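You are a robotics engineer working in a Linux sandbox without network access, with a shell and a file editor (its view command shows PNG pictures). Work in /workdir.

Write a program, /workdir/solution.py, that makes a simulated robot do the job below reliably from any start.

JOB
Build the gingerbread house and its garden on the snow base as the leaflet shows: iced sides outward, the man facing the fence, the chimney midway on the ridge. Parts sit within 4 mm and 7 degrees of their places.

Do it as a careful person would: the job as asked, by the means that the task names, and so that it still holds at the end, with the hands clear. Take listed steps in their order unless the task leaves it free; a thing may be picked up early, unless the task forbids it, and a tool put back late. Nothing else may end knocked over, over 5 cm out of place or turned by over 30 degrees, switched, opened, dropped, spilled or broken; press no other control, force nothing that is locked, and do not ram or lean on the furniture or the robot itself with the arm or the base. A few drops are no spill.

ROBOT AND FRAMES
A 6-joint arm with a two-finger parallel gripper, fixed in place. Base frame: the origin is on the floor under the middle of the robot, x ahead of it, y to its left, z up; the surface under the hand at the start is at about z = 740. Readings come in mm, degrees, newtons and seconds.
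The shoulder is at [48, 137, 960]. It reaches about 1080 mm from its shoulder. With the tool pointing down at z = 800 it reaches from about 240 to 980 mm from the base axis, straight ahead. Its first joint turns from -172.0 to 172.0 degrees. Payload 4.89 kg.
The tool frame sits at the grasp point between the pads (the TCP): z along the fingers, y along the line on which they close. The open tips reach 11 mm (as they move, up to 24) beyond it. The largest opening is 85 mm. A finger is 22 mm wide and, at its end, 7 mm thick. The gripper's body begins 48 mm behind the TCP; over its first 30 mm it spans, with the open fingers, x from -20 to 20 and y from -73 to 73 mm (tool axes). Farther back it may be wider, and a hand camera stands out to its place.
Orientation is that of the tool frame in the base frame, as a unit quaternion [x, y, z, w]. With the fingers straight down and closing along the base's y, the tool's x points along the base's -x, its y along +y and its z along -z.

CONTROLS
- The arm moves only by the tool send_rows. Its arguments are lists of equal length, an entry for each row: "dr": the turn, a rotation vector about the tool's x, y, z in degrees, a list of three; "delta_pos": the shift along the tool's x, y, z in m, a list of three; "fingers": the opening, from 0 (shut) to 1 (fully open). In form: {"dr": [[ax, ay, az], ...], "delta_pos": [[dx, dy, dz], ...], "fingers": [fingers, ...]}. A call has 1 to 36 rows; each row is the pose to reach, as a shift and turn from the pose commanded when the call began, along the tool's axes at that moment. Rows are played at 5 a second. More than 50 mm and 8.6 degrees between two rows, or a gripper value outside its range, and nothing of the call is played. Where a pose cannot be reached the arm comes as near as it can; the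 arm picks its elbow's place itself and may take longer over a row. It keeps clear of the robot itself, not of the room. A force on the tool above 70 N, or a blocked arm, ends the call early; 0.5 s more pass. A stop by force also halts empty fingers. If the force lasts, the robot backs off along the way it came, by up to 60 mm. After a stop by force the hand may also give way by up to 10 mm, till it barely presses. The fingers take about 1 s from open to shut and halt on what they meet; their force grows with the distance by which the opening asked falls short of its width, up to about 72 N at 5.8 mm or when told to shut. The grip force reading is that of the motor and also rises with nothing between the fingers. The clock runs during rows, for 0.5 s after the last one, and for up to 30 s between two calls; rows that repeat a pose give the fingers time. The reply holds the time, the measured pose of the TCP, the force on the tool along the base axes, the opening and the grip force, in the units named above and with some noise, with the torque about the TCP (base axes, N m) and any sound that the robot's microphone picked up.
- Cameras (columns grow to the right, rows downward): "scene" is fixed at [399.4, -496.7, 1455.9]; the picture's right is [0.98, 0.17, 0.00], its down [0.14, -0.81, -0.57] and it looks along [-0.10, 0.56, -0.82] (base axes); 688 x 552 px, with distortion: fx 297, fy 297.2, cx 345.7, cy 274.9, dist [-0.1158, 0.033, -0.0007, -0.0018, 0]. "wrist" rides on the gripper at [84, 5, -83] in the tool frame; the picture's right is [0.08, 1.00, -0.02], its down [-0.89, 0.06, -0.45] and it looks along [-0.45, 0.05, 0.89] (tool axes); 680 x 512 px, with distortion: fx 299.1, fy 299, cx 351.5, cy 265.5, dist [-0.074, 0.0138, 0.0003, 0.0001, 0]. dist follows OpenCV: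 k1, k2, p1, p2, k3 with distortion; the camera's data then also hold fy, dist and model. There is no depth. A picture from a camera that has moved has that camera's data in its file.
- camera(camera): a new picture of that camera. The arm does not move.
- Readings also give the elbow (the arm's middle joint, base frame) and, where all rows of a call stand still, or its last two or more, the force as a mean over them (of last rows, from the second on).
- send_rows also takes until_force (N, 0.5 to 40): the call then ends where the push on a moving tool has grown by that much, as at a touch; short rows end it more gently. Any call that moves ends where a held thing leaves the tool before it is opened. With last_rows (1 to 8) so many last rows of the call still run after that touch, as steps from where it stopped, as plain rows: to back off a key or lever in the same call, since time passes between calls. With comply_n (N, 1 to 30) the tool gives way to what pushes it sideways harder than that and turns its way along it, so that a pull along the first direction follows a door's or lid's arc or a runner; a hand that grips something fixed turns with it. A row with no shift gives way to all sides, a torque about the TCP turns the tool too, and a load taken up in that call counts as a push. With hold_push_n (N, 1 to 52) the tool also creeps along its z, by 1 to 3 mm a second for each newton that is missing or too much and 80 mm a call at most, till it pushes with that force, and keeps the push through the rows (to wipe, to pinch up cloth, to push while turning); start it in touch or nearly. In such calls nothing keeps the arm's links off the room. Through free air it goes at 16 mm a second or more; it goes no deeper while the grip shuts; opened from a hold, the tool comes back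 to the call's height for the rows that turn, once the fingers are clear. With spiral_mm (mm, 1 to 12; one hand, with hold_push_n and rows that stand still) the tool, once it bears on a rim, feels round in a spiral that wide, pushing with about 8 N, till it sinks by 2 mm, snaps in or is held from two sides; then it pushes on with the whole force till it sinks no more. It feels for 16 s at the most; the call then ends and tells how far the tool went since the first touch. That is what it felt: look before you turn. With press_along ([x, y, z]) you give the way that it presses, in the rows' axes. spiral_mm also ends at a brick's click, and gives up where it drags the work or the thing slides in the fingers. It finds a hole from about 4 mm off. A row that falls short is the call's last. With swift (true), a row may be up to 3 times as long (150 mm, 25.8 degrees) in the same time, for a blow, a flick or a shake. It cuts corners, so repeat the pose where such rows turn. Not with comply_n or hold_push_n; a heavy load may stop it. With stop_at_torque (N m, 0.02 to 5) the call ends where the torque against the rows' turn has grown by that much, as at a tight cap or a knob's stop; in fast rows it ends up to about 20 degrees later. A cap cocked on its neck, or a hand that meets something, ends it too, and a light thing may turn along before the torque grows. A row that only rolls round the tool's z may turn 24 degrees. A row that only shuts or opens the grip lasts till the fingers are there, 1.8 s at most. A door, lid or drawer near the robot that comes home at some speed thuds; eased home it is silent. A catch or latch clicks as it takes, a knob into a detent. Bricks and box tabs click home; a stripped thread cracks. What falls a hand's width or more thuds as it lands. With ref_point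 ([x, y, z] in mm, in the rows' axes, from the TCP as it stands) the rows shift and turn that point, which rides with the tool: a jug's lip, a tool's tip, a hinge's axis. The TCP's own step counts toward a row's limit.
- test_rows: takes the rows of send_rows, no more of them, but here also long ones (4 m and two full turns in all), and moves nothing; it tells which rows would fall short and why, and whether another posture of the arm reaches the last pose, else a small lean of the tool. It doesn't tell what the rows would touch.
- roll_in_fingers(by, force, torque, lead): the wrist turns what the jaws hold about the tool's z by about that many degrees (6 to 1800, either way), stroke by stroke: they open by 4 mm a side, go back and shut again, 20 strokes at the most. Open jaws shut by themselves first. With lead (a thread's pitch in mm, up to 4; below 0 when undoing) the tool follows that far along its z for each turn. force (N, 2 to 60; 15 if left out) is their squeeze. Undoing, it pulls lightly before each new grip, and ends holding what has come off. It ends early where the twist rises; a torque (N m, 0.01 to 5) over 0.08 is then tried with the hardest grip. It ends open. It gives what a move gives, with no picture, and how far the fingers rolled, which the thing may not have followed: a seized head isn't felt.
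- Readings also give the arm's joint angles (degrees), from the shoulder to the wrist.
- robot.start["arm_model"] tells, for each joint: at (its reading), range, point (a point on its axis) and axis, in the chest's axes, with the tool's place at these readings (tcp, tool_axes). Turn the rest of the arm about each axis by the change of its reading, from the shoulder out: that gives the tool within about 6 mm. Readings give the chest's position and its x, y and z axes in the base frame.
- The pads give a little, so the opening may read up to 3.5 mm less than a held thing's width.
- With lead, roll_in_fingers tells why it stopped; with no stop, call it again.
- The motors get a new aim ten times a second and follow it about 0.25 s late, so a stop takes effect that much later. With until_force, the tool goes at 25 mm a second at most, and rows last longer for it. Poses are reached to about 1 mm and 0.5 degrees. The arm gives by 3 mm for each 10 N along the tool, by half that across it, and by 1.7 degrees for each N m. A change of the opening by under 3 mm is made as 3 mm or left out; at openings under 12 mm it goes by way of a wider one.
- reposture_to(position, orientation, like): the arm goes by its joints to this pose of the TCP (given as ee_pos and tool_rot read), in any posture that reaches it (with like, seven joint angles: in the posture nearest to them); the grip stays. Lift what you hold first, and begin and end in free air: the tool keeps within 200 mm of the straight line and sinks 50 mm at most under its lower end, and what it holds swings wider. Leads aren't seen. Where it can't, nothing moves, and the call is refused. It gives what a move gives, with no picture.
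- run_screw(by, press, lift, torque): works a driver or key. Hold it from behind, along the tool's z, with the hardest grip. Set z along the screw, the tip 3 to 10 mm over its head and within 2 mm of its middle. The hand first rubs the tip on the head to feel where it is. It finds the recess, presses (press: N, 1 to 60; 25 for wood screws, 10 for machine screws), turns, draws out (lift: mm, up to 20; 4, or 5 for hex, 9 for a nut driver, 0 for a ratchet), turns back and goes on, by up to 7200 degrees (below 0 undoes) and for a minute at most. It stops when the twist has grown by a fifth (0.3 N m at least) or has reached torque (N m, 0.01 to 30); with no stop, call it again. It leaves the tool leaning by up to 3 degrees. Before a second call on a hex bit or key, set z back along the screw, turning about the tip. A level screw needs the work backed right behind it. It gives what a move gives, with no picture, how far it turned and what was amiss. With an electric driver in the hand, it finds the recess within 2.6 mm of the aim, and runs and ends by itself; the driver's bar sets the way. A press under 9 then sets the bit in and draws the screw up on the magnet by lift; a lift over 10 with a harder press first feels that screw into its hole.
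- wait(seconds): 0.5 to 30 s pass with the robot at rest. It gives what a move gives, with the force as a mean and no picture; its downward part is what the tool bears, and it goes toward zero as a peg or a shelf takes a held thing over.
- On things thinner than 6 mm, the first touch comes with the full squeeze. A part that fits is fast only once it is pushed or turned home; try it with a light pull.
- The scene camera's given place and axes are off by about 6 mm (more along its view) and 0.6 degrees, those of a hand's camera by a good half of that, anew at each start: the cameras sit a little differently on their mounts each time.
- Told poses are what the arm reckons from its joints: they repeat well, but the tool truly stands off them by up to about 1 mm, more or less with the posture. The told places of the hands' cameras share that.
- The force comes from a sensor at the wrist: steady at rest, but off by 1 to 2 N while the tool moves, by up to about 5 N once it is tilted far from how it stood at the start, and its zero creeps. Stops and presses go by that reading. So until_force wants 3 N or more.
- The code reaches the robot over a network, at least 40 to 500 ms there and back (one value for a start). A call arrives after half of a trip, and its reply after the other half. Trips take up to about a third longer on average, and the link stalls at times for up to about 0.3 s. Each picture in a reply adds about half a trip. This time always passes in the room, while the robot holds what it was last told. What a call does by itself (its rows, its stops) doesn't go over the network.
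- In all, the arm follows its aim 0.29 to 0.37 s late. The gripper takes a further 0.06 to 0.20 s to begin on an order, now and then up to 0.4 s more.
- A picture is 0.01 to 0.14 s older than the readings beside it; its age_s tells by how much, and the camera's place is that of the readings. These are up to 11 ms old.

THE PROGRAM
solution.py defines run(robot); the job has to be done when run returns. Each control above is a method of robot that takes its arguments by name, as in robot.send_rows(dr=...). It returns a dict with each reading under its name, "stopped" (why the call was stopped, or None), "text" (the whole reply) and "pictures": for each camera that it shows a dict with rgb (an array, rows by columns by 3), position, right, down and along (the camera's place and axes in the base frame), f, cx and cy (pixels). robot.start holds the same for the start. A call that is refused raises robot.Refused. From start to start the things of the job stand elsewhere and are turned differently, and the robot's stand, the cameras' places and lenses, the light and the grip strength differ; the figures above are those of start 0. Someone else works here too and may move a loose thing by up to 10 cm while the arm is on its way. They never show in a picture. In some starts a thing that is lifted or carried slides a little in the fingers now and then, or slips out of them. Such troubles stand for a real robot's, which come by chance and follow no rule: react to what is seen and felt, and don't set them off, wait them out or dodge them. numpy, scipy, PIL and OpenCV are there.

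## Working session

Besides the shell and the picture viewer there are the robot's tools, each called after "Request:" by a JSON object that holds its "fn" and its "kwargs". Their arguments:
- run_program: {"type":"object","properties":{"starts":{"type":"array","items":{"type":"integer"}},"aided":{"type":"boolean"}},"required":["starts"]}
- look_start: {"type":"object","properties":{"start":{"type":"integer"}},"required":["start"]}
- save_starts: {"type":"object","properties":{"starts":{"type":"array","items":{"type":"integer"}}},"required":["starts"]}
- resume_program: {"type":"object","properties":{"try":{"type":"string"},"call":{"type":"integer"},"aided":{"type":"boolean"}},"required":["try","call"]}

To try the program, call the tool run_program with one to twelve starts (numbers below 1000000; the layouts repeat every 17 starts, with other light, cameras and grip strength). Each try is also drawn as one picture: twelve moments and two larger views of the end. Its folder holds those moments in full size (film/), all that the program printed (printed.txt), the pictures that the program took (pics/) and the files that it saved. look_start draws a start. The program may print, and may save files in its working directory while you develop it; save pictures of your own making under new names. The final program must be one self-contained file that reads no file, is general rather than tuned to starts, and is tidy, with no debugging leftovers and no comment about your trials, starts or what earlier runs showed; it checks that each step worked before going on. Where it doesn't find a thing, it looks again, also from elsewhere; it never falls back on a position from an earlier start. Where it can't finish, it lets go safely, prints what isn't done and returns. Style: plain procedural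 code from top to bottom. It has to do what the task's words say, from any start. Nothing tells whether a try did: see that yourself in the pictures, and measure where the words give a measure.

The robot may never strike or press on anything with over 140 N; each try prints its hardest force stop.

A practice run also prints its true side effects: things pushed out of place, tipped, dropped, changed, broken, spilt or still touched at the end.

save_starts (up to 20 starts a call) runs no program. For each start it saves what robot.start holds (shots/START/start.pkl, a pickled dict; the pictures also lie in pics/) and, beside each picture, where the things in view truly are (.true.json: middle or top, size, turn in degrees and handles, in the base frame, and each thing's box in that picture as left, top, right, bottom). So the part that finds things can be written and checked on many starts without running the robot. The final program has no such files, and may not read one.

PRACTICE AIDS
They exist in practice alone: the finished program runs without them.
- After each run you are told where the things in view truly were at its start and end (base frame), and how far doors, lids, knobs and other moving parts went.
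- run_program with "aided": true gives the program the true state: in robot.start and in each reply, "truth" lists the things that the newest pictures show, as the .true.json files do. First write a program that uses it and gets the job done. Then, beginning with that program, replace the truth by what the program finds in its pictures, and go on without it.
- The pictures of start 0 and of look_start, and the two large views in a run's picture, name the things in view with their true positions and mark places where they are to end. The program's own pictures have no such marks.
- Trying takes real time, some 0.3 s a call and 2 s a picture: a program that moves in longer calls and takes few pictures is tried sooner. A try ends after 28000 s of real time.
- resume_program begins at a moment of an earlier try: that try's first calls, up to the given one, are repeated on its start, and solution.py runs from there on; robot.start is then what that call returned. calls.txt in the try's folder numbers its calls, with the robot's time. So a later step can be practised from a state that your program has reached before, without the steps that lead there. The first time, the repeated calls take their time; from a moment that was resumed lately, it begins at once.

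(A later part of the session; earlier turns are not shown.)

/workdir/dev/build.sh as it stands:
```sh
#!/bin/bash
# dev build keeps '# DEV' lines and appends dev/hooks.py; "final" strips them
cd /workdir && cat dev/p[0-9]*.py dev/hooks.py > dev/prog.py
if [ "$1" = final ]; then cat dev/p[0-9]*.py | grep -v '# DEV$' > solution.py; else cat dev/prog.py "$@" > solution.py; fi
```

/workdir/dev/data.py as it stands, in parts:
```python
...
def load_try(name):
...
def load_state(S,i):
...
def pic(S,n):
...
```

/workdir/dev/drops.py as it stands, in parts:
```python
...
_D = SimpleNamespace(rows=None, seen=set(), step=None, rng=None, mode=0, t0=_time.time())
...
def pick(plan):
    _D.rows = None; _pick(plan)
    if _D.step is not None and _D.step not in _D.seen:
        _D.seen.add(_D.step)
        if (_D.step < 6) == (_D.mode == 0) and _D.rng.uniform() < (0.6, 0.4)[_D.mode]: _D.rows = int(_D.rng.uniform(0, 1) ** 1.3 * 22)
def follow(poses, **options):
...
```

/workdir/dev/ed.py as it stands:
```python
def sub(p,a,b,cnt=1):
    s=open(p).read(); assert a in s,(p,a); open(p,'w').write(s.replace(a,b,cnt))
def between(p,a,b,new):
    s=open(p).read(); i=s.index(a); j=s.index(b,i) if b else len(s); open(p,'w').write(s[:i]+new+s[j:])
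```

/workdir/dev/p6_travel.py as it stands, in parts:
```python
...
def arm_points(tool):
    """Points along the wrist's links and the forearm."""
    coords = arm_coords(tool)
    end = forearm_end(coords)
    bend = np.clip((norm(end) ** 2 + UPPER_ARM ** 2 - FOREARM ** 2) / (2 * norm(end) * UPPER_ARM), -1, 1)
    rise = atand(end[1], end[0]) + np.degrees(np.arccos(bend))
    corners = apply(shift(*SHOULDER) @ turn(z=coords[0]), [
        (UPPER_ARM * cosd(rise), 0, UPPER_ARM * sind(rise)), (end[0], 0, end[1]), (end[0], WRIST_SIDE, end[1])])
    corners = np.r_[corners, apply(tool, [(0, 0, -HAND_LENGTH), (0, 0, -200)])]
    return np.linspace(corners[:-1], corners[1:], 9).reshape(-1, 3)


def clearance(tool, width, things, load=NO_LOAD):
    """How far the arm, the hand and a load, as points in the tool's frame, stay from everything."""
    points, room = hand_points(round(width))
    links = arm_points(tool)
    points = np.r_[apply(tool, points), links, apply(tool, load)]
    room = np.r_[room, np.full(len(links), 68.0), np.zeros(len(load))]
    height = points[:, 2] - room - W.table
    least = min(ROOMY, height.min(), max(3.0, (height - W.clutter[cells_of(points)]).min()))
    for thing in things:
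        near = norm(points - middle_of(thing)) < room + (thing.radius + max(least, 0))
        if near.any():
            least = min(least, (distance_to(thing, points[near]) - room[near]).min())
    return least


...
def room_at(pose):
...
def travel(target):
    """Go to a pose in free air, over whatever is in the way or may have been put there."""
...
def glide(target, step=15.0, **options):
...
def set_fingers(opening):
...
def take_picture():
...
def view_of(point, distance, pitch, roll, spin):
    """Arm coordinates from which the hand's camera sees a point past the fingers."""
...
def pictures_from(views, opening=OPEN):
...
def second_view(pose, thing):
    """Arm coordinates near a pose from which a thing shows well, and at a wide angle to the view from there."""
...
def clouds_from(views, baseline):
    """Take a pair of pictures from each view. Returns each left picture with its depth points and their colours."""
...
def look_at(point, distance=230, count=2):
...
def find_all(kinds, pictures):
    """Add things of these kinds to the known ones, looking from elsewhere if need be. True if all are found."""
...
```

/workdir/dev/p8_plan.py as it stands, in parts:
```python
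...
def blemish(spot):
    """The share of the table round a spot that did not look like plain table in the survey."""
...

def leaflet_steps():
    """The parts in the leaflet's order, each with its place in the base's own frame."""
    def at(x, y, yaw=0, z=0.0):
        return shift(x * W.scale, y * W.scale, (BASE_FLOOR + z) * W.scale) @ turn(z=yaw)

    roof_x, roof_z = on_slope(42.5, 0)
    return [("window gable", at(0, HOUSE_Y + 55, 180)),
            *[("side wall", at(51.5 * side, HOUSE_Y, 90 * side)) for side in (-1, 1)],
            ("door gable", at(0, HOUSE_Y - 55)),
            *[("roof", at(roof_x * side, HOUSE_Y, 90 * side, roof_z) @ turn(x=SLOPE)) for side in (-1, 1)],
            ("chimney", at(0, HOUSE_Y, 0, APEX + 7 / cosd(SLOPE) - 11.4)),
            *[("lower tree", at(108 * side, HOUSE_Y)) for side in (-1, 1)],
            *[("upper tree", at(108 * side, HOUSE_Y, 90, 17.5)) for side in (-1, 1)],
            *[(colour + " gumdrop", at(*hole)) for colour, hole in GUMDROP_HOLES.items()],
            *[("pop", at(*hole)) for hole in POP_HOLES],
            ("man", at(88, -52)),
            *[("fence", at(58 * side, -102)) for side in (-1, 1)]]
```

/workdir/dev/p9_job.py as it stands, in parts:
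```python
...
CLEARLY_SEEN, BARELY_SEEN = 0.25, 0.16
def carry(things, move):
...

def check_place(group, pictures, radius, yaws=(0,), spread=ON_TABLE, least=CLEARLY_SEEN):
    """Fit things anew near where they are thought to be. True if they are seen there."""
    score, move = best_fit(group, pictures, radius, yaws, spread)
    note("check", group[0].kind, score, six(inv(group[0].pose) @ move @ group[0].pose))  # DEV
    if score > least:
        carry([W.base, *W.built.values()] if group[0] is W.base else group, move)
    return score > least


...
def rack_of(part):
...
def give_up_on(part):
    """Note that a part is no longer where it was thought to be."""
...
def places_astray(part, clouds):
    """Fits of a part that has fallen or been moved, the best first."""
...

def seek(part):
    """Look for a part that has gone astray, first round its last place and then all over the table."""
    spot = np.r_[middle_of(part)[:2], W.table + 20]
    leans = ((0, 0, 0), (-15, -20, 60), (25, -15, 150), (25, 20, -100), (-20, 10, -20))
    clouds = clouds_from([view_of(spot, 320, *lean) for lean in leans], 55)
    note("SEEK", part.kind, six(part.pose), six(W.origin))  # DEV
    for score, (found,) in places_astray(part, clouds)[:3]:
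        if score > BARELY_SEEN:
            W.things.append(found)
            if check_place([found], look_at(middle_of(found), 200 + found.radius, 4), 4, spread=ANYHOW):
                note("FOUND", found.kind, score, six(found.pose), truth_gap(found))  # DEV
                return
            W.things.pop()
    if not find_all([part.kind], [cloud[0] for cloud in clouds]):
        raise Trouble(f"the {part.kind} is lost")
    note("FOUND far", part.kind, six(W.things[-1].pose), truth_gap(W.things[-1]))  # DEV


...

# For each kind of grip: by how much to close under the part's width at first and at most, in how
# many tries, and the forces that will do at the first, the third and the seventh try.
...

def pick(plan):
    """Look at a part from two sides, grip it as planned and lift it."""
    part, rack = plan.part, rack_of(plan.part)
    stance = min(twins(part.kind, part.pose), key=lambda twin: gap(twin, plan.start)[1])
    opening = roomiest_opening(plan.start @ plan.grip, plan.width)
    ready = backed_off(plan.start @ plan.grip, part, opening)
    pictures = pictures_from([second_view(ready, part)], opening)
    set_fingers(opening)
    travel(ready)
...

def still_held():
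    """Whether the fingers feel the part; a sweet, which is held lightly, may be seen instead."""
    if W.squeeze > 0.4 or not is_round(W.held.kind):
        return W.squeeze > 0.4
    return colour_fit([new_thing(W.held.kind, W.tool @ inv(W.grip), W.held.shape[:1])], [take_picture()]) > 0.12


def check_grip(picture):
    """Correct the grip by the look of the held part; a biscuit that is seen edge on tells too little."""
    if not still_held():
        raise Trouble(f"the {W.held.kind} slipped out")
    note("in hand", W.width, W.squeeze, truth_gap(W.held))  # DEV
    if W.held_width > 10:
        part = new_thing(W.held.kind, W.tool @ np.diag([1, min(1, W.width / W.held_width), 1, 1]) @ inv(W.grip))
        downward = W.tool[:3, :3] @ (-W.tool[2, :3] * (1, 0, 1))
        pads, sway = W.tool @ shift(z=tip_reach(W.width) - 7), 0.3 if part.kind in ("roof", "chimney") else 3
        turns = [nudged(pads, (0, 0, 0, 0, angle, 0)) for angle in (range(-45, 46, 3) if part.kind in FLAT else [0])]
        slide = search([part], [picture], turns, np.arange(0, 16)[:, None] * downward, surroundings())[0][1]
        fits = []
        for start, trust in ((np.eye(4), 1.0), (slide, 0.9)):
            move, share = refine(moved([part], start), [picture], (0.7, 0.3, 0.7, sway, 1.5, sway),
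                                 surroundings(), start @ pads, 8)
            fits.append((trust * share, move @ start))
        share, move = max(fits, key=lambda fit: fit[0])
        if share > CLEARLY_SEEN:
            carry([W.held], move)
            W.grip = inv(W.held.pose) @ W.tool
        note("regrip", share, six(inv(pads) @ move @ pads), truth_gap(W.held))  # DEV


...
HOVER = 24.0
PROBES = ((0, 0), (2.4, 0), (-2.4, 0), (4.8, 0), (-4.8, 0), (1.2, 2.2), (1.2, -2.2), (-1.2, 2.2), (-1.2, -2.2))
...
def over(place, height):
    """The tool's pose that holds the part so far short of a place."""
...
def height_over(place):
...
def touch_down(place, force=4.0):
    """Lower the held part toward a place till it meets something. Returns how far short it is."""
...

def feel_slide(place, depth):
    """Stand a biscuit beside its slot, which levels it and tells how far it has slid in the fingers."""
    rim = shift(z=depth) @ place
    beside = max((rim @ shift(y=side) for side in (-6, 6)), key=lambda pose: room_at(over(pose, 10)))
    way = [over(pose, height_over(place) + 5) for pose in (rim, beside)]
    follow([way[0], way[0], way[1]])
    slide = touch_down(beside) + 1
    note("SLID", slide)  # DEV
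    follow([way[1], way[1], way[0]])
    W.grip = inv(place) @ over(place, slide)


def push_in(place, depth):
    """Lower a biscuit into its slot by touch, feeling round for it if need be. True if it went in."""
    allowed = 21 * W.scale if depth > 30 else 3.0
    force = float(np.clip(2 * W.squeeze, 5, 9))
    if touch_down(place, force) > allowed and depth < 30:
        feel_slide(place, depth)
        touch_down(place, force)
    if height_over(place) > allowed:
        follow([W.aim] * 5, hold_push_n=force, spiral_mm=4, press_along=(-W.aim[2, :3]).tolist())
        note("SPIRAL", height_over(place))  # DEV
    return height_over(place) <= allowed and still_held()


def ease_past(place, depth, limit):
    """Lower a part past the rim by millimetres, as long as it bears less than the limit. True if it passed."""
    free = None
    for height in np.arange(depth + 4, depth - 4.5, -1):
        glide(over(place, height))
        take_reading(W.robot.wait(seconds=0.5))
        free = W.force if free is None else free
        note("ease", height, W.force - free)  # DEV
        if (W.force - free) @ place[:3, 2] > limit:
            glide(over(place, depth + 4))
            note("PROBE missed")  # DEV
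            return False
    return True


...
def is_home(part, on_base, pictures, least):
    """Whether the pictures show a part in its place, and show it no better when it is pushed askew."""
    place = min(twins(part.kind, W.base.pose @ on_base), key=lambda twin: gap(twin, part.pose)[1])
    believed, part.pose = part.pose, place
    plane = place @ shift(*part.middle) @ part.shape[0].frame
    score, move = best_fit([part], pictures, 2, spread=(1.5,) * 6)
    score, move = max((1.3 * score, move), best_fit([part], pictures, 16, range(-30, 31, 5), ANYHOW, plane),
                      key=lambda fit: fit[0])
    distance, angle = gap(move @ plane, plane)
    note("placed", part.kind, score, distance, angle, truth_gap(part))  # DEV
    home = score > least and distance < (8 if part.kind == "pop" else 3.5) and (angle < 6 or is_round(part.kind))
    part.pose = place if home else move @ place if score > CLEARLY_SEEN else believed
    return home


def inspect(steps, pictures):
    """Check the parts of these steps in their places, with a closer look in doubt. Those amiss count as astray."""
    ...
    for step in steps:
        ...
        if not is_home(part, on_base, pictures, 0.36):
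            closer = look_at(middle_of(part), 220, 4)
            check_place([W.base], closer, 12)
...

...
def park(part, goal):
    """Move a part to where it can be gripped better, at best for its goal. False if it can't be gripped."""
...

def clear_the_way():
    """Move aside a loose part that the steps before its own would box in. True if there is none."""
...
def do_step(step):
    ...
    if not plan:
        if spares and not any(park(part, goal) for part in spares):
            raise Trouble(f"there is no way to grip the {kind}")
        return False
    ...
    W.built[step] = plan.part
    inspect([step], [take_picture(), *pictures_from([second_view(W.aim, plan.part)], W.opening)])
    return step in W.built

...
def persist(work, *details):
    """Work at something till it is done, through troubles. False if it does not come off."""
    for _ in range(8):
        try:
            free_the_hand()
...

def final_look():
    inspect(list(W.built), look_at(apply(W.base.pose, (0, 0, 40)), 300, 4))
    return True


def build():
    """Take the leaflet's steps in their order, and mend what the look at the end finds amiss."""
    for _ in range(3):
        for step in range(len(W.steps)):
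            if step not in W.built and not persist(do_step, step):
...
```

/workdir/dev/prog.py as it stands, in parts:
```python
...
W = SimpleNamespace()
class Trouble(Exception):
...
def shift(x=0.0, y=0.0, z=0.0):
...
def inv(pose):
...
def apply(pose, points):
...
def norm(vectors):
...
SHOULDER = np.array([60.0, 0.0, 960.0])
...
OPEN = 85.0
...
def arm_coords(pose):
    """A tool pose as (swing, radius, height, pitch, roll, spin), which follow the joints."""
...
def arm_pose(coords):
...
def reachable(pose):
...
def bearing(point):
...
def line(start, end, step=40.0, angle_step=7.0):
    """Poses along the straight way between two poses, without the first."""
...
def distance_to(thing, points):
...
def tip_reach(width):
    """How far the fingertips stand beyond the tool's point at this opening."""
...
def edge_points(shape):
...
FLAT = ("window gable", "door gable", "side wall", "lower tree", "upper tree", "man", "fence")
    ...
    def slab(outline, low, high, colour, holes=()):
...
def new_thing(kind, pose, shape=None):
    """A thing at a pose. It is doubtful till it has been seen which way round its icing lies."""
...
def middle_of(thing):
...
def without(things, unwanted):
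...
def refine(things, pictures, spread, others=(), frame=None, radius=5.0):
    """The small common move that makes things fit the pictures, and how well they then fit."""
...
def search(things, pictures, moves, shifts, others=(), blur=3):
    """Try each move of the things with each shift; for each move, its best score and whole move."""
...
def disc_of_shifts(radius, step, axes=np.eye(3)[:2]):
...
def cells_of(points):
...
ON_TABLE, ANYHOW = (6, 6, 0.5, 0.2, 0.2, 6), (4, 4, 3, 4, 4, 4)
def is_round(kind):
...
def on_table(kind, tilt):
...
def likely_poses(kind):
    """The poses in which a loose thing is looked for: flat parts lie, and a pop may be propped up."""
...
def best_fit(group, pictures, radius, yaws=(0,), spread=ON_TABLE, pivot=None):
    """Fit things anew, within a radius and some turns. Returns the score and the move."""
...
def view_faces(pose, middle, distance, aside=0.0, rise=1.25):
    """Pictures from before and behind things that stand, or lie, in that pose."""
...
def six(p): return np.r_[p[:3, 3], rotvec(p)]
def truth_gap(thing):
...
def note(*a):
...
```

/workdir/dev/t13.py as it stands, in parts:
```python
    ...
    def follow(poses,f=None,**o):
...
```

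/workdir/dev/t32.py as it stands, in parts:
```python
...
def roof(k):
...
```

```bash
cd /workdir
python3 - <<'E'
import glob,re
for d in sorted(glob.glob('runs/032*/log.txt')):
    L=open(d).read().split('\n')
    ends=[i for i,l in enumerate(L) if 'placed window gable' in l and i>200]
    if not ends: continue
    o=[]
    for l in L[ends[0]:]:
        if 'SEEK' in l: break
        m=re.search(r'placed (\D+) (\S+) (\S+) (\S+)',l)
        if m: o.append('%s%s/%.0f/%.0f'%(''.join(w[0] for w in m[1].split()),m[2][1:],float(m[3]),float(m[4])))
        if 'not seen' in l: o[-1]+='!'
    print(d[14:17],' '.join(o))
E
sed -n '/^def view_from/,$p' dev/p7_icing.py
```

```text
219 wg.00/1/1 wg.45/7/4! sw.24/7/30 sw.33/10/23! sw.42/1/0 dg.61/2/0 r.53/2/2 r.78/2/0 c.68/2/1 lt.46/1/0 lt.39/2/0 ut.62/2/1 ut.46/2/0 pg.83/1/1 yg.82/2/0 rg.82/1/1 p.62/3/5 p.70/2/0 m.54/2/0 f.40/1/1 f.43/2/1
221 wg.26/4/15 wg.78/1/0 sw.03/13/23 sw.00/2/0! sw.85/2/1 dg.61/2/0 r.55/3/1 r.84/2/1 c.61/1/1 lt.70/1/1 lt.57/2/1 ut.61/2/2 ut.58/1/1 pg.65/1/0 yg.80/1/0 rg.56/2/1 p.85/1/1 p.76/4/1 m.30/23/19 m.27/21/23! f.36/1/1 f.45/4/12 f.39/2/2
223 wg.00/1/0 wg.22/7/4! sw.31/9/14 sw.75/2/0 sw.00/2/0 sw.28/12/29! dg.60/2/1 r.76/2/1 r.49/3/1 c.64/0/1 lt.59/2/1 lt.53/1/1 ut.61/2/1 ut.68/2/2 pg.57/2/1 yg.80/1/0 rg.75/3/0 p.48/2/7 p.59/1/1 m.61/1/1 f.51/1/0 f.43/1/1
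235 wg.47/3/0 sw.00/2/0 sw.00/2/0! sw.29/14/18 sw.59/1/0 dg.69/2/1 r.55/2/3 r.72/2/1 c.64/1/0 lt.49/2/1 lt.39/2/1 ut.74/3/1 ut.40/3/0 pg.71/2/1 yg.55/2/1 rg.43/2/0 p.47/1/1 p.64/1/2 m.56/1/1 f.53/1/1 f.56/1/1
236 wg.42/2/1 sw.27/5/20 sw.28/10/23! sw.29/1/0 sw.50/2/0 dg.55/2/1 r.47/2/1 r.71/2/0 c.56/1/3 lt.50/2/1 lt.53/2/0 ut.57/3/1 ut.60/2/0 pg.68/0/0 yg.53/2/0 rg.65/1/1 p.50/1/1 p.72/1/1 m.56/0/1 f.58/2/1 f.54/2/1
237 wg.34/2/0 wg.31/4/1! sw.06/3/26 sw.24/14/31! sw.27/1/0 sw.92/1/1 dg.62/2/1 r.51/4/0 r.55/3/0 r.78/3/0 c.61/2/0 lt.54/1/1 lt.46/2/0 ut.63/2/2 ut.44/2/1 pg.83/3/1 yg.52/2/0 rg.63/1/0 p.49/1/2 p.64/4/2 m.57/1/0 f.46/2/1 f.50/2/1
def view_from(point, direction, distance):
    """Arm coordinates that put the camera about that way from a point, looking at it."""
    views = []
    for pitch, roll, spin in product((-20, 0, 20, 35), (-25, 0, 25), range(-160, 161, 40)):
        coords = within_reach(view_of(point, distance, pitch, roll, spin))
        camera = arm_pose(coords) @ W.mount
        way = unit(camera[:3, 3] - point)
        cost = 60 * norm(way - direction) + (abs(pitch) + abs(roll)) / 10
        views.append((cost + 200 * max(0, 0.87 + way @ camera[:3, 2]), coords))
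    views.sort(key=lambda view: view[0])
    return next((coords for _, coords in views if reachable(arm_pose(coords))
                 and clearance(arm_pose(coords), OPEN, W.things) >= ROOMY), views[0][1])


def view_faces(pose, middle, distance, aside=0.0, rise=1.25):
    """Pictures from before and behind things that stand, or lie, in that pose."""
    ways = [unit(pose[:3, :3] @ (aside, side, 0) + (0, 0, rise)) for side in (-1, 1)]
    return pictures_from([view_from(middle, way, distance) for way in ways])


def study_rack(rack):
    """Turn the models of a rack's one-sided parts as their icing lies, and name the gables."""
    group = [thing for thing in W.things if thing is rack
             or any(thing.kind == kind for kind, _, _ in RACKED[rack.kind])]
    parts = [part for part in group if part.kind.split()[-1] in ICING]
    gables = [part for part in parts if part.kind == "gable"]
    middle = np.mean([apply(part.pose, (0, 0, 55)) for part in parts], axis=0)
    pictures = []
    for aside, rise in ((0, 1.25), (0.6, 1.1), (-0.6, 1.7)):
        pictures += view_faces(rack.pose, middle, 190 + 25 * len(gables), aside, rise)
        move = refine(group, pictures, ON_TABLE, W.things)[0]
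        for thing in group:
            thing.pose = move @ thing.pose
        for part in parts:
            face_the_icing(part, pictures)
        door_first = door_evidence(gables[0], pictures) - door_evidence(gables[1], pictures) if gables else np.inf
        note("evidence", rack.kind, door_first, six(inv(rack.pose) @ move @ rack.pose))  # DEV
        if abs(door_first) > 2.5 and not any(part.doubtful for part in parts):
            break
    for gable, kind in zip(gables[::1 if door_first > 0 else -1], ("door gable", "window gable")):
        gable.kind, gable.shape = kind, W.shapes[kind]
```

```bash
cd /workdir && awk '{c=substr($1,2)+0} (c>=128&&c<=151)||(c>=179&&c<=188)||(c>=441&&c<=484)||c==505||c==513' runs/032_start238/log.txt | cut -c1-140 | cut -d' ' -f1,2,4- | sed 's/^c4[5-7][0-9] p125 closing//' | tr '\n' '|' | sed 's/|c/\nc/g'; cd dev; python3 show.py "032_start238:142:53,54,55,57:side wall" "032_start238:480:124,125,126,127:purple gumdrop"
```

```text
c131 p51 closing 0.50 6.30 4.60
c131 p51 gripped 6.48 6.30 4.60 [-0.3 -0.1 -0.8 -0.0 0.3 -0.0]
c135 p52 in hand 6.30 4.40 T[0.1 0.6 0.4]/1
c135 p52 check base 0.73 [-0.4 -0.1 0.3 0.0 -0.0 0.0]
c137 p52 left [-0.3 0.2 -2.0 0.1 -0.2 -0.2] [-0.1 0.2 5.1]
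c142 p54 check base 0.71 [-0.1 0.3 -0.3 -0.0 0.0 -0.1]
c142 p54 placed side wall 0.56 3.42 7.18 T[-1.2 0.1 5.7]/8
c151 p58 check base 0.66 [0.7 0.1 0.0 0.3 0.2 0.1]
c151 p58 placed side wall 0.66 3.75 7.06 T[-1.1 0.9 5.6]/8
c151 p58 TROUBLE not seen home
c179 p72 check side wall 0.51 [-0.7 1.1 0.3 1.0 0.4 0.1]
c179 p72 FOUND side wall 0.57 [617.7 301.7 750.1 -5.2 -6.5 -72.1] T[0.3 0.4 1.7]/0
c183 p74 check side wall 0.65 [0.7 -0.6 0.3 -0.3 0.2 0.3]
c183 p74 icing side wall 3.00
c183 p74 upward 0.76 1.00
c183 p74 == side wall 2.31 [0.0 0.0 29.2] [-0.9 -7.5 -88.4] [0.1 0.0 -91.6] 6.48
c188 p76 check side wall 0.52 [-0.7 0.6 -0.6 0.5 -0.1 -0.1] (0.52)
c188 p76 before T[0.3 0.6 2.0]/0
c441 p123 check base 0.54 [-0.2 0.1 0.2 -0.0 -0.0 0.1]
c441 p123 placed upper tree 0.60 1.70 0.41 T[-0.4 2.2 0.2]/-0
c441 p123 == purple gumdrop 3.64 [0.0 0.0 12.1] [-0.0 0.0 140.7] [0.0 0.0 -35.6] 14.80
c446 p125 check purple gumdrop 0.37 [-0.2 0.1 -0.1 -0.0 -0.0 0.1]
c446 p125 before T?| 0.55 14.10 0.00| 0.70 14.10 0.00| 0.86 14.10 0.00| 1.01 14.10 0.10| 1.16 14.10 0.20| 1.32 14.10 0.00| 1.47 12.90 0.10| 1.63 12.90 0.10| 1.78 12.90 0.00| 1.93 12.90 0.20| 2.09 12.90 0.10| 2.24 12.90 0.00| 2.39 12.90 0.10| 2.55 12.00 0.00| 2.70 12.00 0.00
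c478 p125 blocked [-0.1 -0.7 -0.3] 12.00 [-0.4 -0.4 -0.2 -0.0 0.2 -0.0]
c480 p125 TROUBLE the fingers did not get hold of the purple gumdrop
c480 p125 == purple gumdrop 3.64 [0.0 0.0 12.1] [0.0 -0.0 20.6] [0.0 0.0 144.4] 14.80
c484 p127 check purple gumdrop 0.01 [9.6 3.9 -0.0 -0.0 -0.0 -0.0]
c484 p127 TROUBLE the purple gumdrop is not where it was
c505 p137 SEEK purple gumdrop [493.1 290.1 740.6 0.0 -0.0 -1.6] [493.1 290.1 740.6 0.0 -0.0 -1.6]
c505 p137 check base 0.73 [-0.6 -0.6 -0.3 0.1 -0.0 0.1]
c505 p137 check wall rack 0.63 [-0.6 -0.2 0.3 0.0 -0.0 0.2]
c505 p137 check figure rack 0.57 [-0.3 -0.3 -0.4 0.1 -0.1 0.3]
c505 p137 fits (0.91 0.21 0.17 0.09 0.05 0.05 0.01 0.02)
c513 p141 check purple gumdrop 0.85 [-0.1 0.2 -0.3 1.7 0.7 0.1]
c513 p141 FOUND purple gumdrop 0.91 [488.0 341.2 740.0 1.7 0.7 -0.4] T?
c513 p141 == purple gumdrop 3.64 [0.0 0.0 12.1] [0.1 1.8 23.8] [-0.0 -0.1 -35.6] 14.80|
```

View /workdir/tmp/a.png

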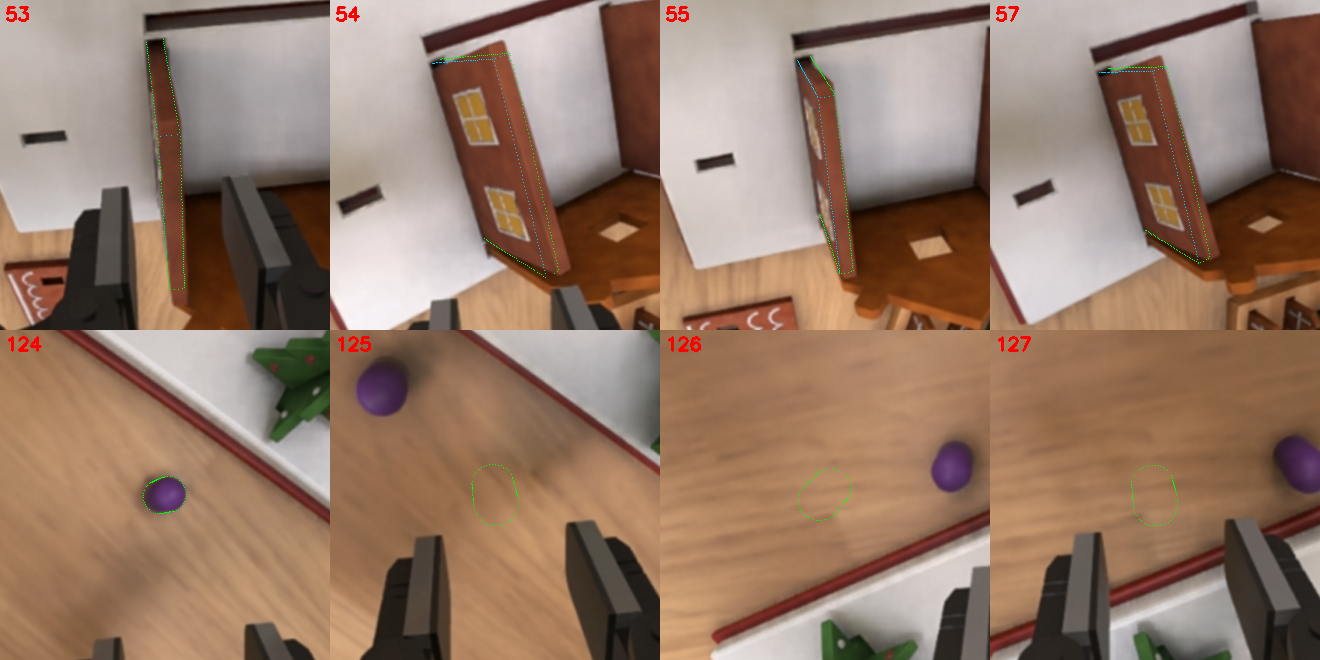

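```bash
cd /workdir/dev && cat > t41.py <<'E'
from data import *
P=[];N=[]
for d in sorted(glob.glob('../runs/032*/state.pkl')+glob.glob('../runs/027*/state.pkl')):
    S=load_try(d.split('/')[2]); st=S['states']
    for i,s in enumerate(st):
        if ' in hand ' not in s['text'] and 'slipped out' not in s['text']: continue
        load_state(S,i)
        if not W.held or not is_round(W.held.kind): continue
        for L,n in ((P,s['pics']),(N,s['pics']+1),(N,s['pics']+2),(N,s['pics']-2)):
            p=pic(S,n); tool=S['pics'][n-1]['tool']; part=new_thing(W.held.kind,tool@inv(W.grip),W.held.shape[:1])
            L.append((round(refine([part],[p],(1.5,.5,1.5,.1,.1,.1),(),tool,8)[1],2),d.split('/')[2][9:]+W.held.kind[0:2],n))
print(len(P),[tuple(map(str,x)) for x in sorted(P)[:6]]); print(len(N),[tuple(map(str,x)) for x in sorted(N)[-6:]])
E
OMP_NUM_THREADS=1 python3 t41.py
```

```text
71 [('0.08', '235po', '140'), ('0.2', '224po', '128'), ('0.36', '218po', '136'), ('0.38', '238re', '154'), ('0.41', '235po', '135'), ('0.46', '224po', '133')]
213 [('0.64', '222po', '122'), ('0.66', '217ye', '105'), ('0.7', '223po', '115'), ('0.71', '223po', '115'), ('0.72', '223po', '114'), ('0.77', '238po', '161')]
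```

```bash
cd /workdir/dev && sed -i 's/^            p=pic(S,n); tool=/            if L is N and abs(S["pics"][n-1]["width"]-S["pics"][s["pics"]-1]["width"])<2: continue\n            p=pic(S,n); tool=/' t41.py && OMP_NUM_THREADS=1 python3 t41.py; grep " p140 .*\(in hand\|regrip\)" ../runs/032_start235/log.txt; grep " p128 .*\(in hand\|regrip\)" ../runs/027_start224/log.txt
```

```text
71 [('0.08', '235po', '140'), ('0.2', '224po', '128'), ('0.36', '218po', '136'), ('0.38', '238re', '154'), ('0.41', '235po', '135'), ('0.46', '224po', '133')]
204 [('0.43', '219pu', '133'), ('0.43', '237po', '128'), ('0.44', '216po', '107'), ('0.45', '219po', '184'), ('0.46', '221re', '110'), ('0.49', '226po', '119')]
c633 p140 t1252 in hand 17.60 2.30 T[1.8 0.9 -5.8]/1
c633 p140 t1252 regrip 0.58 [3.6 0.2 3.7 -2.1 0.3 -0.5] T[1.8 1.6 -0.6]/-0
c538 p128 t1101 in hand 19.50 1.10 T[0.4 -0.5 -3.7]/1
c538 p128 t1101 regrip 0.69 [2.0 -0.0 3.1 -0.3 0.3 0.1] T[0.1 -0.4 -0.0]/1
```

```bash
cd /workdir && sed -n '/^def prism/,/^def /p;/^def new_thing/,/^def /p' dev/p2_shapes.py; sed -n '/^def distance_to/,/^def /p' dev/p[23]*.py; grep -n "^def \|^[A-Z_, ]* = " dev/p2_shapes.py | cut -d: -f2 | cut -c1-100 | tr '\n' ';'; cat dev/t13.py
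```

```text
def prism(outline, low, high, colour=None, holes=(), frame=np.eye(4), scale=1.0):
    """An anticlockwise outline drawn out along z.

    Each sample of its edges holds a point, a direction and the normals of the two faces.
    """
    outline, low, high = np.array(outline) * scale, low * scale, high * scale
    holes = [np.array(hole)[::-1] * scale for hole in holes]
    piece = solid(outline, holes, colour, frame)
    spacing = max(1.5, np.ptp(outline, axis=0).max() / 80)
    up, edges = np.array([0.0, 0.0, 1.0]), []

    def add_edge(start, end, face, other_face):
        count = max(1, round(norm(end - start) / spacing))
        for part in (np.arange(count) + 0.5) / count:
            edges.append([start + (end - start) * part, unit(end - start), face, other_face])

    for ring in [outline, *holes]:
        ring = np.c_[ring, np.zeros(len(ring))]
        outward = unit(np.cross(np.roll(ring, -1, axis=0) - ring, up))
        for k, point in enumerate(ring):
            add_edge(ring[k - 1] + high * up, point + high * up, outward[k - 1], up)
            add_edge(ring[k - 1] + low * up, point + low * up, outward[k - 1], -up)
            if np.cross(outward[k - 1], outward[k]) @ up > 0:
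                add_edge(point + low * up, point + high * up, outward[k - 1], outward[k])
    piece.edges = np.array(edges) @ frame[:3, :3].T
    piece.edges[:, 0] += frame[:3, 3]
    cells = np.argwhere(piece.field < max(-2.5, 0.6 * piece.field.min()))
    cells = cells[np.random.default_rng(0).choice(len(cells), 40)]
    spots = cells[:, ::-1] * piece.step + piece.corner
    piece.skin = apply(frame, np.c_[spots, np.tile([low, high], 20)])
    piece.bounds = np.array([[*outline.min(0), low], [*outline.max(0), high]])
    piece.turned = False
    return piece


def lathe(profile, colour=None, scale=1.0):
def distance_to(thing, points):
    local = apply(inv(thing.pose), points)
    return np.min([piece_distance(piece, apply(piece.unframe, local))
                   for piece in thing.shape], axis=0)


def hidden_by(thing, points, eye, margin):
UPRIGHT = turn(x=90);SIDEWAYS = turn(z=90) @ turn(x=90);def box(width, depth, x=0.0, y=0.0);def arc(radius, x=0.0, y=0.0, start=0.0, end=342.0, count=20);def mirrored(*half);def solid(outline, holes, colour, frame);def prism(outline, low, high, colour=None, holes=(), frame=np.eye(4), scale=1.0);def lathe(profile, colour=None, scale=1.0);def piece_distance(piece, points);def distance_to(thing, points);def hidden_by(thing, points, eye, margin);def tip_reach(width);def hand_shape(width);def hand_points(width);def edge_points(shape);SLOPE = 40.0;APEX = 72 + 55 * sind(SLOPE) / cosd(SLOPE);BASE_TOP, BASE_FLOOR, RACK_TOP, RACK_FLOOR = 17.0, 6.0, 14.0, 4.0;HOUSE_Y = 48.0;RACKED = {"wall rack";FOOT_WIDTHS = {"side wall";GUMDROP_HOLES = {"purple";POP_HOLES = ((-46, -48), (-100, -52));POP_STICK = 55.0;FLAT = ("window gable", "door gable", "side wall", "lower tree", "upper tree", "man", "fence");ICED_ON_ONE_SIDE = ("window gable", "door gable",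 "side wall", "man");def on_slope(down, out);def kit_shapes(scale);from data import *
import time,prog
def show(tag,p,t0):
    t=p.part; th=without(W.things,[t]); a,b=p.start@p.grip,p.end@p.grip
    print(f'{tag:14s} cost {p.firmness:.1f}/{p.cost:.1f} ',np.round(p.end[2]),'w %.0f'%p.width,'lean',round(atand(norm(p.grip[:2,2]),-p.grip[2,2])),'room %.1f %.1f'%(clearance(a,p.width+8,th),clearance(b,p.width+8,th)),round(time.time()-t0,1))
# dry run of the whole job with an ideal robot
def dry():
    def follow(poses,f=None,**o):
        if sys._getframe(2).f_code.co_name in ('touch_down','set_down'): poses=poses[:-3] or poses[:1]
        for q in poses:
            c=arm_coords(q); st=norm(forearm_end(c))
            if st>816 or abs(c[5])>174: print('   UNREACH',round(st),c[3:].round(),sys._getframe(2).f_code.co_name); break
        W.aim=W.tool=poses[-1]; W.width=W.opening; W.squeeze=5; return True
    pm=prog.plan_move
    def plan_move(parts,places):
        t0=time.time(); p=pm(parts,places)
        if not p: print('  no%d'%round(time.time()-t0),end='')
        else:
            W.last_w=p.width
            if p.cost>LIM or len(places)>1: show(parts[0].kind+('' if len(places)==1 else ' PARK'),p,t0)
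        return p
    prog.give_up_on=lambda p:(print('TOPPLED'),setattr(p,'pose',shift(*middle_of(p)[:2])@likely_poses(p.kind)[0])); prog.follow=follow; prog.plan_move=plan_move; prog.take_picture=lambda:None; prog.check_place=lambda *a,**k:True; prog.check_grip=lambda p:None; prog.refit=prog.is_home=lambda *a:True; prog.take_reading=lambda r:0; W.robot=SimpleNamespace(wait=lambda **k:0); W.clouds=[]
    S=load_try('018_start215'); W.picture=pic(S,30)
def persist(f,*a):
    for _ in range(5):
        try:
            if f(*a): return True
        except Trouble as e: print(e); return False
LIM=float(sys.argv[2]) if len(sys.argv)>2 else 0
if __name__=='__main__':
  dry()
  for n in eval(sys.argv[1]):
    if isinstance(n,str): S=load_try(n); load_state(S,states(S,'==')[0])
    else: world(n)
    W.built={}; print('==',n); t00=time.time(); W.spots=[t.pose[:2,3] for t in W.things if t.kind!='leaflet']
    W.aim=W.tool=arm_pose([0,500,1050,0,0,0]); W.opening=W.width=85; W.astray=[]; W.last_w=0; W.force=np.zeros(3); W.steps=leaflet_steps(); W.robot.Refused=KeyboardInterrupt
    for t in W.things: t.doubtful=False
    persist(clear_the_way); rng=np.random.default_rng(int(sys.argv[3]) if len(sys.argv)>3 else 0)
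    for i,(kind,pl) in enumerate(W.steps):
        if len(sys.argv)>3 and kind not in('roof','pop'):
            t=[t for t in without(W.things,W.built.values()) if t.kind==kind]; p=t[0]; hid=t[1:]; r=likely_poses(kind); r=r[rng.integers(len(r))]; W.things=without(W.things,[p]); o=p.pose[:2,3]
            for k in range(999):
                p.pose=shift(*o+(W.base.pose[:2,3]-o)*rng.uniform()+rng.normal(0,40+k/5,2))@turn(z=rng.uniform(0,360))@r; p.pose=shift(z=floor_height(apply(p.pose,edge_points(p.shape))[:,:2]).max())@p.pose
                e=apply(p.pose,edge_points(p.shape))
                if min(distance_to(x,e).min() for x in W.things)>-.5 and not W.clutter[cells_of(e)].any(): break
            W.things.append(p); print('-',kind,np.round(middle_of(p)),np.round(p.pose[2,:3]))
            for h in hid: h.kind='x'
        else: hid=[]
        if not persist(do_step,i): print('FAILED',kind); W.held=None; p.pose=W.base.pose@pl; W.built[i]=p
        for h in hid: h.kind=kind
    print('total',round(time.time()-t00))
```

```bash
cd /workdir && mkdir -p tmp/bak3 && cp dev/p[0-9]*.py tmp/bak3/ && python3 - <<'E'
import sys; sys.path.insert(0,'dev')
from ed import sub,between
p='dev/p6_travel.py'
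sub(p,'"""Points along the wrist\'s links and the forearm."""','"""Points along the forearm and the wrist\'s links, and the room that each needs."""')
sub(p,'    return np.linspace(corners[:-1], corners[1:], 9).reshape(-1, 3)\n','''    points = np.linspace(corners[:-1], corners[1:], 9).reshape(-1, 3)
    return points, np.where(norm(points - corners[1]) < 1, 88.0, 68.0)
''')
sub(p,'    links = arm_points(tool)\n','    links, link_room = arm_points(tool)\n')
sub(p,'np.full(len(links), 68.0)','link_room')

p='dev/p8_plan.py'
sub(p,'def leaflet_steps():','''def ways_into_the_open(part):
    """Level shifts of a part that run into nothing, those first that leave it the most room."""
    def room(move):
        return np.array([distance_to(thing, points + move).min() for thing in without(W.things, [part])])

    def merit(move):
        off_centre = abs(norm((middle_of(part) + move - SHOULDER)[:2]) - 600)
        return (min(45, room(move).min()) - norm(move) / 20 - max(0, off_centre - 130) / 3
                - 100 * W.clutter[cells_of(points + move)].any())

    points = apply(part.pose, edge_points(part.shape)[::3])
    least = np.minimum(room(0), 2) - 2
    moves = [move for move in sorted(disc_of_shifts(200, 20), key=merit, reverse=True)[:150]
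             if norm(move) > 10 and all((room(move * share) > least).all() for share in np.linspace(0.05, 1, 20))]
    return sorted(moves[:20], key=lambda move: 100 * blemish((middle_of(part) + move)[:2]) - merit(move))


def plan_drag(part):
    """A pose for the shut fingertips on top of a part, and the shift that slides it into the open; or None."""
    def is_free(tool):
        return all(reachable(pose) and clearance(pose, 0, without(W.things, [part])) > 2
                   for pose in (tool @ shift(z=-3), tool @ shift(z=-25), tool @ shift(z=-50)))

    spots = apply(part.pose, np.concatenate([edge_points(part.shape)[::9], *(piece.skin for piece in part.shape)]))
    spots = spots[distance_to(part, spots + (0, 0, 4)) > 3.2]
    spots = spots[np.argsort(norm((spots - middle_of(part))[:, :2]))[:24:2]]
    tools = []
    for spot, lean, spin in product(spots, ((0, 0), (25, 0), (-25, 0), (0, 25), (0, -25)), range(-150, 151, 30)):
        tips = arm_pose((bearing(spot), 0, 0, *lean, spin))
        tips[:3, 3] = spot
        tools.append(tips @ shift(z=-tip_reach(0)))
    for tool, move in product(filter(is_free, tools), ways_into_the_open(part)):
        if all(is_free(shift(*move * share) @ tool) for share in np.linspace(1, 0.1, 10)):
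            return tool, shift(*move)
    return None


def leaflet_steps():''')

p='dev/p9_job.py'
sub(p,'def check_place(group, pictures, radius, yaws=(0,), spread=ON_TABLE, least=CLEARLY_SEEN):','def check_place(group, pictures, radius, yaws=(0,), spread=ON_TABLE, least=CLEARLY_SEEN, pivot=None):')
sub(p,'    score, move = best_fit(group, pictures, radius, yaws, spread)\n','    score, move = best_fit(group, pictures, radius, yaws, spread, pivot)\n')
between(p,'def seek(part):','    if not find_all([part.kind], [cloud','''def plane_of(part):
    """A frame at a part's middle whose xy plane is that of its main slab."""
    return part.pose @ shift(*part.middle) @ part.shape[0].frame


def close_look(part):
    """Pictures of a part from near by, of a flat one also from before and behind."""
    if part.kind in FLAT:
        return view_faces(part.pose, middle_of(part), 220, -0.5) + look_at(middle_of(part))
    return look_at(middle_of(part), 200 + part.radius, 4)


def seek(part):
    """Look for a part that has gone astray, first round its last place and then all over the table."""
    spot = np.r_[middle_of(part)[:2], W.table + 20]
    leans = ((0, 0, 0), (-15, -20, 60), (25, -15, 150), (25, 20, -100), (-20, 10, -20))
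    clouds = clouds_from([view_of(spot, 320, *lean) for lean in leans], 55)
    radius, yaws = (0.4 * part.radius, range(0, 360, 5)) if part.kind in FLAT else (4, [0])
    note("SEEK", part.kind, six(part.pose), six(W.origin))  # DEV
    for score, (found,) in places_astray(part, clouds)[:3]:
        if score > BARELY_SEEN:
            W.things.append(found)
            if check_place([found], close_look(found), radius, yaws, ANYHOW, pivot=plane_of(found)):
                note("FOUND", found.kind, score, six(found.pose), truth_gap(found))  # DEV
                return
            W.things.pop()
''')
between(p,'# For each kind of grip:','def pick(plan):','''# For each kind of grip: the number of tries; by how much to close under the part's width at the first
# try, how much more at each further one and at most; the forces that will do at the tries 1, 3, 7 and 14.
SQUEEZES = {"faces": (36, 0.5, 0.1, 0.9, (3.5, 3.5, 3.2, 2.0)),
            "edges": (30, -0.6, 0.18, 4.6, (3.0, 3.0, 2.4, 2.4)),
            "roof": (12, 0.7, 0.35, 4.6, (3.5, 3.5, 3.0, 3.0)),
            "chimney": (16, -1.5, 0.4, 4.6, (3.5, 3.5, 3.0, 3.0)),
            "gumdrop": (15, 0.55, 0.15, 2.7, (0.9, 0.9, 0.5, 0.5)),
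            "pop": (16, 0.8, 0.17, 3.3, (1.1, 0.75, 0.45, 0.45))}
NARROWEST = 5.32


def close_on(kind, width):
    """Close the fingers, by tries and only as hard as needed. True if they hold the part.

    The jaws miss the opening asked by up to a millimetre, and two too many crush a biscuit.
    """
    tries, first, more, most, forces = SQUEEZES.get(kind.split()[-1], SQUEEZES["faces" if width < 10 else "edges"])
    grasp, widest = W.aim, W.opening
    for count in range(tries):
        short = min(first + count * more, most)
        loose = max(12, width + 3, width - short + 3.5)
        W.opening = min(OPEN, loose + count * 0.618 % 1 * (widest - loose))
        follow([grasp @ shift(z=-1)] * 2)
        W.opening = max(width - short, NARROWEST - 0.02 * max(0, count - 20))
        follow([grasp] * 4)
        note("closing", short, W.width, W.squeeze)  # DEV
        if W.squeeze >= np.interp(count, (0, 2, 6, 13), forces):
            return width - 6 < W.width < width + 4
    return False


''')
between(p,'def still_held():','def check_grip(','''def still_held():
    """Whether the fingers feel the part. A light hold takes several readings; a sweet may be seen instead."""
    if W.squeeze > 0.4 or np.mean([W.robot.wait(seconds=0.5)["finger_force"] for _ in range(6)]) > 0.17:
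        return True
    ball = new_thing(W.held.kind, W.tool @ inv(W.grip), W.held.shape[:1])
    spread = (1.5, 0.5, 1.5, 0.1, 0.1, 0.1)
    return is_round(ball.kind) and refine([ball], [take_picture()], spread, (), W.tool, 8)[1] > 0.55


''')
between(p,'def feel_slide(','def ease_past(','''def feel_slide(place, depth):
    """Stand a biscuit beside its slot, which levels it and tells how far it has slid in the fingers."""
    rim = shift(z=depth) @ place
    beside = max((rim @ shift(y=side) for side in (-6, 6)), key=lambda pose: room_at(over(pose, 10)))
    height = max(5, height_over(rim))
    glide(over(beside, height))
    slide = touch_down(beside) + 1
    note("SLID", slide)  # DEV
    glide(over(beside, height))
    if abs(slide) > 2.5:
        W.grip = inv(place) @ over(place, slide)


def push_in(place, depth):
    """Lower a biscuit into its slot by touch, trying spots round it if need be. True if it went in."""
    on_tree = depth > 30
    for probe in sorted(PROBES[:1] + PROBES, key=norm):
        spot = place @ shift(*np.multiply(probe, 0.55))
        glide(over(spot, depth + HOVER))
        if touch_down(spot, float(np.clip(2 * W.squeeze, 5, 9))) < (21 * W.scale if on_tree else 3):
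            return True
        glide(over(spot, depth + HOVER))
        if not on_tree:
            feel_slide(place, depth)
    return False


''')
sub(p,'''    plane = place @ shift(*part.middle) @ part.shape[0].frame
''','''    plane = plane_of(part)
''')
sub(p,'''    home = score > least and distance < (8 if part.kind == "pop" else 3.5) and (angle < 6 or is_round(part.kind))
''','''    home = (score > least and distance < {"pop": 8, "chimney": 3.5}.get(part.kind, 4.2)
            and (angle < 6 or is_round(part.kind)))
''')
sub(p,'closer = look_at(middle_of(part), 220, 4)','closer = close_look(part)')
sub(p,'def clear_the_way():','''def drag(part):
    """Slide a part that can't be gripped into the open, with the fingertips pressed on it. False if it is stuck."""
    plan = None if rack_of(part) else plan_drag(part)
    if plan:
        tool, move = plan
        note("DRAG", part.kind, arm_coords(tool)[3:], *move[:2, 3])  # DEV
        set_fingers(0)
        travel(tool @ shift(z=-50))
        glide(tool @ shift(z=8), 3, until_force=3.5)
        follow(line(W.aim, move @ W.aim, 6), hold_push_n=4, press_along=(-W.aim[2, :3]).tolist())
        glide(W.aim @ shift(z=-50))
        carry([part], move)
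        give_up_on(part)
    return plan is not None


def clear_the_way():''')
sub(p,'''        if spares and not any(park(part, goal) for part in spares):
            raise''','''        if spares and not any(park(part, goal) for part in spares) and not any(map(drag, spares)):
            give_up_on(spares[0])
            raise''')
sub(p,'''    inspect([step], [take_picture(), *pictures_from([second_view(W.aim, plan.part)], W.opening)])
''','''    pictures = [take_picture()]
    if kind in FLAT:
        pictures += view_faces(plan.part.pose, middle_of(plan.part), 220, 0.3)
    else:
        pictures += pictures_from([second_view(W.aim, plan.part)], W.opening)
    inspect([step], pictures)
''')
between(p,'def final_look():','def build():','''def final_look():
    """Check once more the parts that stand free; the others are held by these or by the roof."""
    steps = [step for step, part in W.built.items() if part.kind in ("chimney", "upper tree", "man", "fence")
             or is_round(part.kind)]
    inspect(steps, look_at(apply(W.base.pose, (0, 0, 40)), 300, 4))
    return True


''')
sub(p,'    for _ in range(8):\n        try:','    for _ in range(10):\n        try:')
sub('dev/t13.py',"prog.follow=follow;","prog.view_faces=lambda *a:[]; prog.blemish=lambda s:0; W.verbose=0; _d=prog.drag; prog.drag=lambda p:(lambda t0,r:(print('  DRAG',r,round(time.time()-t0)),r)[1])(time.time(),_d(p)); prog.follow=follow;")
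sub('dev/t13.py',"prog.give_up_on=lambda p:(print('TOPPLED'),setattr(p,'pose',shift(*middle_of(p)[:2])@likely_poses(p.kind)[0]))","prog.give_up_on=lambda p:setattr(p,'pose',shift(*middle_of(p)[:2])@likely_poses(p.kind)[0] if .3<abs(p.pose[2,1])<.9 else on_table(p.kind,p.pose))")
E
dev/build.sh && cd dev && (OMP_NUM_THREADS=1 timeout 560 python3 t13.py "['032_start238']" 99 1 > ../tmp/o1 2>&1 & OMP_NUM_THREADS=1 timeout 560 python3 t13.py "['032_start237']" 99 2 > ../tmp/o2 2>&1; wait); grep -h -B1 "DRAG\|FAIL\|Error\|total" ../tmp/o1 ../tmp/o2 | sed 's/  no[0-9]*//g' | cut -c1-120 | grep -v '^--'
```

```text
- lower tree [719. 240. 759.] [ 0. -1.  0.]
  DRAG True 3
- upper tree [788.  70. 756.] [-0.  1.  0.]
  DRAG True 2
- fence [684. 206. 757.] [ 0. -1.  0.]
  DRAG True 4
fence PARK     cost 8.1/10.5  [ -0.   1.   0. 744.] w 59 lean 90 room 3.6 3.9 0.1
total 188
- upper tree [ 804. -147.  765.] [ 0. -1.  0.]
  DRAG False 2
there is no way to grip the upper tree
FAILED upper tree
fence PARK     cost 8.1/9.9  [ -0.   1.   0. 748.] w 66 lean 90 room 4.7 4.1 0.1
total 85
```

```bash
cd /workdir && python3 - <<'E'
import sys; sys.path.insert(0,'dev')
from ed import sub,between
p='dev/drops.py'
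sub(p,"if (_D.step < 6) == (_D.mode == 0) and _D.rng.uniform() < (0.6, 0.4)[_D.mode]: _D.rows = int(_D.rng.uniform(0, 1) ** 1.3 * 22)","if _D.step in _D.steps: _D.rows = int(_D.rng.uniform(0, 1) * 16)")
between(p,'def build():',None,'''def build(_b=build):
    _D.rng = np.random.default_rng(int(abs(W.base.pose[0, 3]) * 100)); _D.steps = _D.rng.choice(11, 3, replace=False); _b()
''')
E
dev/build.sh dev/drops.py && python3 -m py_compile solution.py
```

```text
(no output)
```

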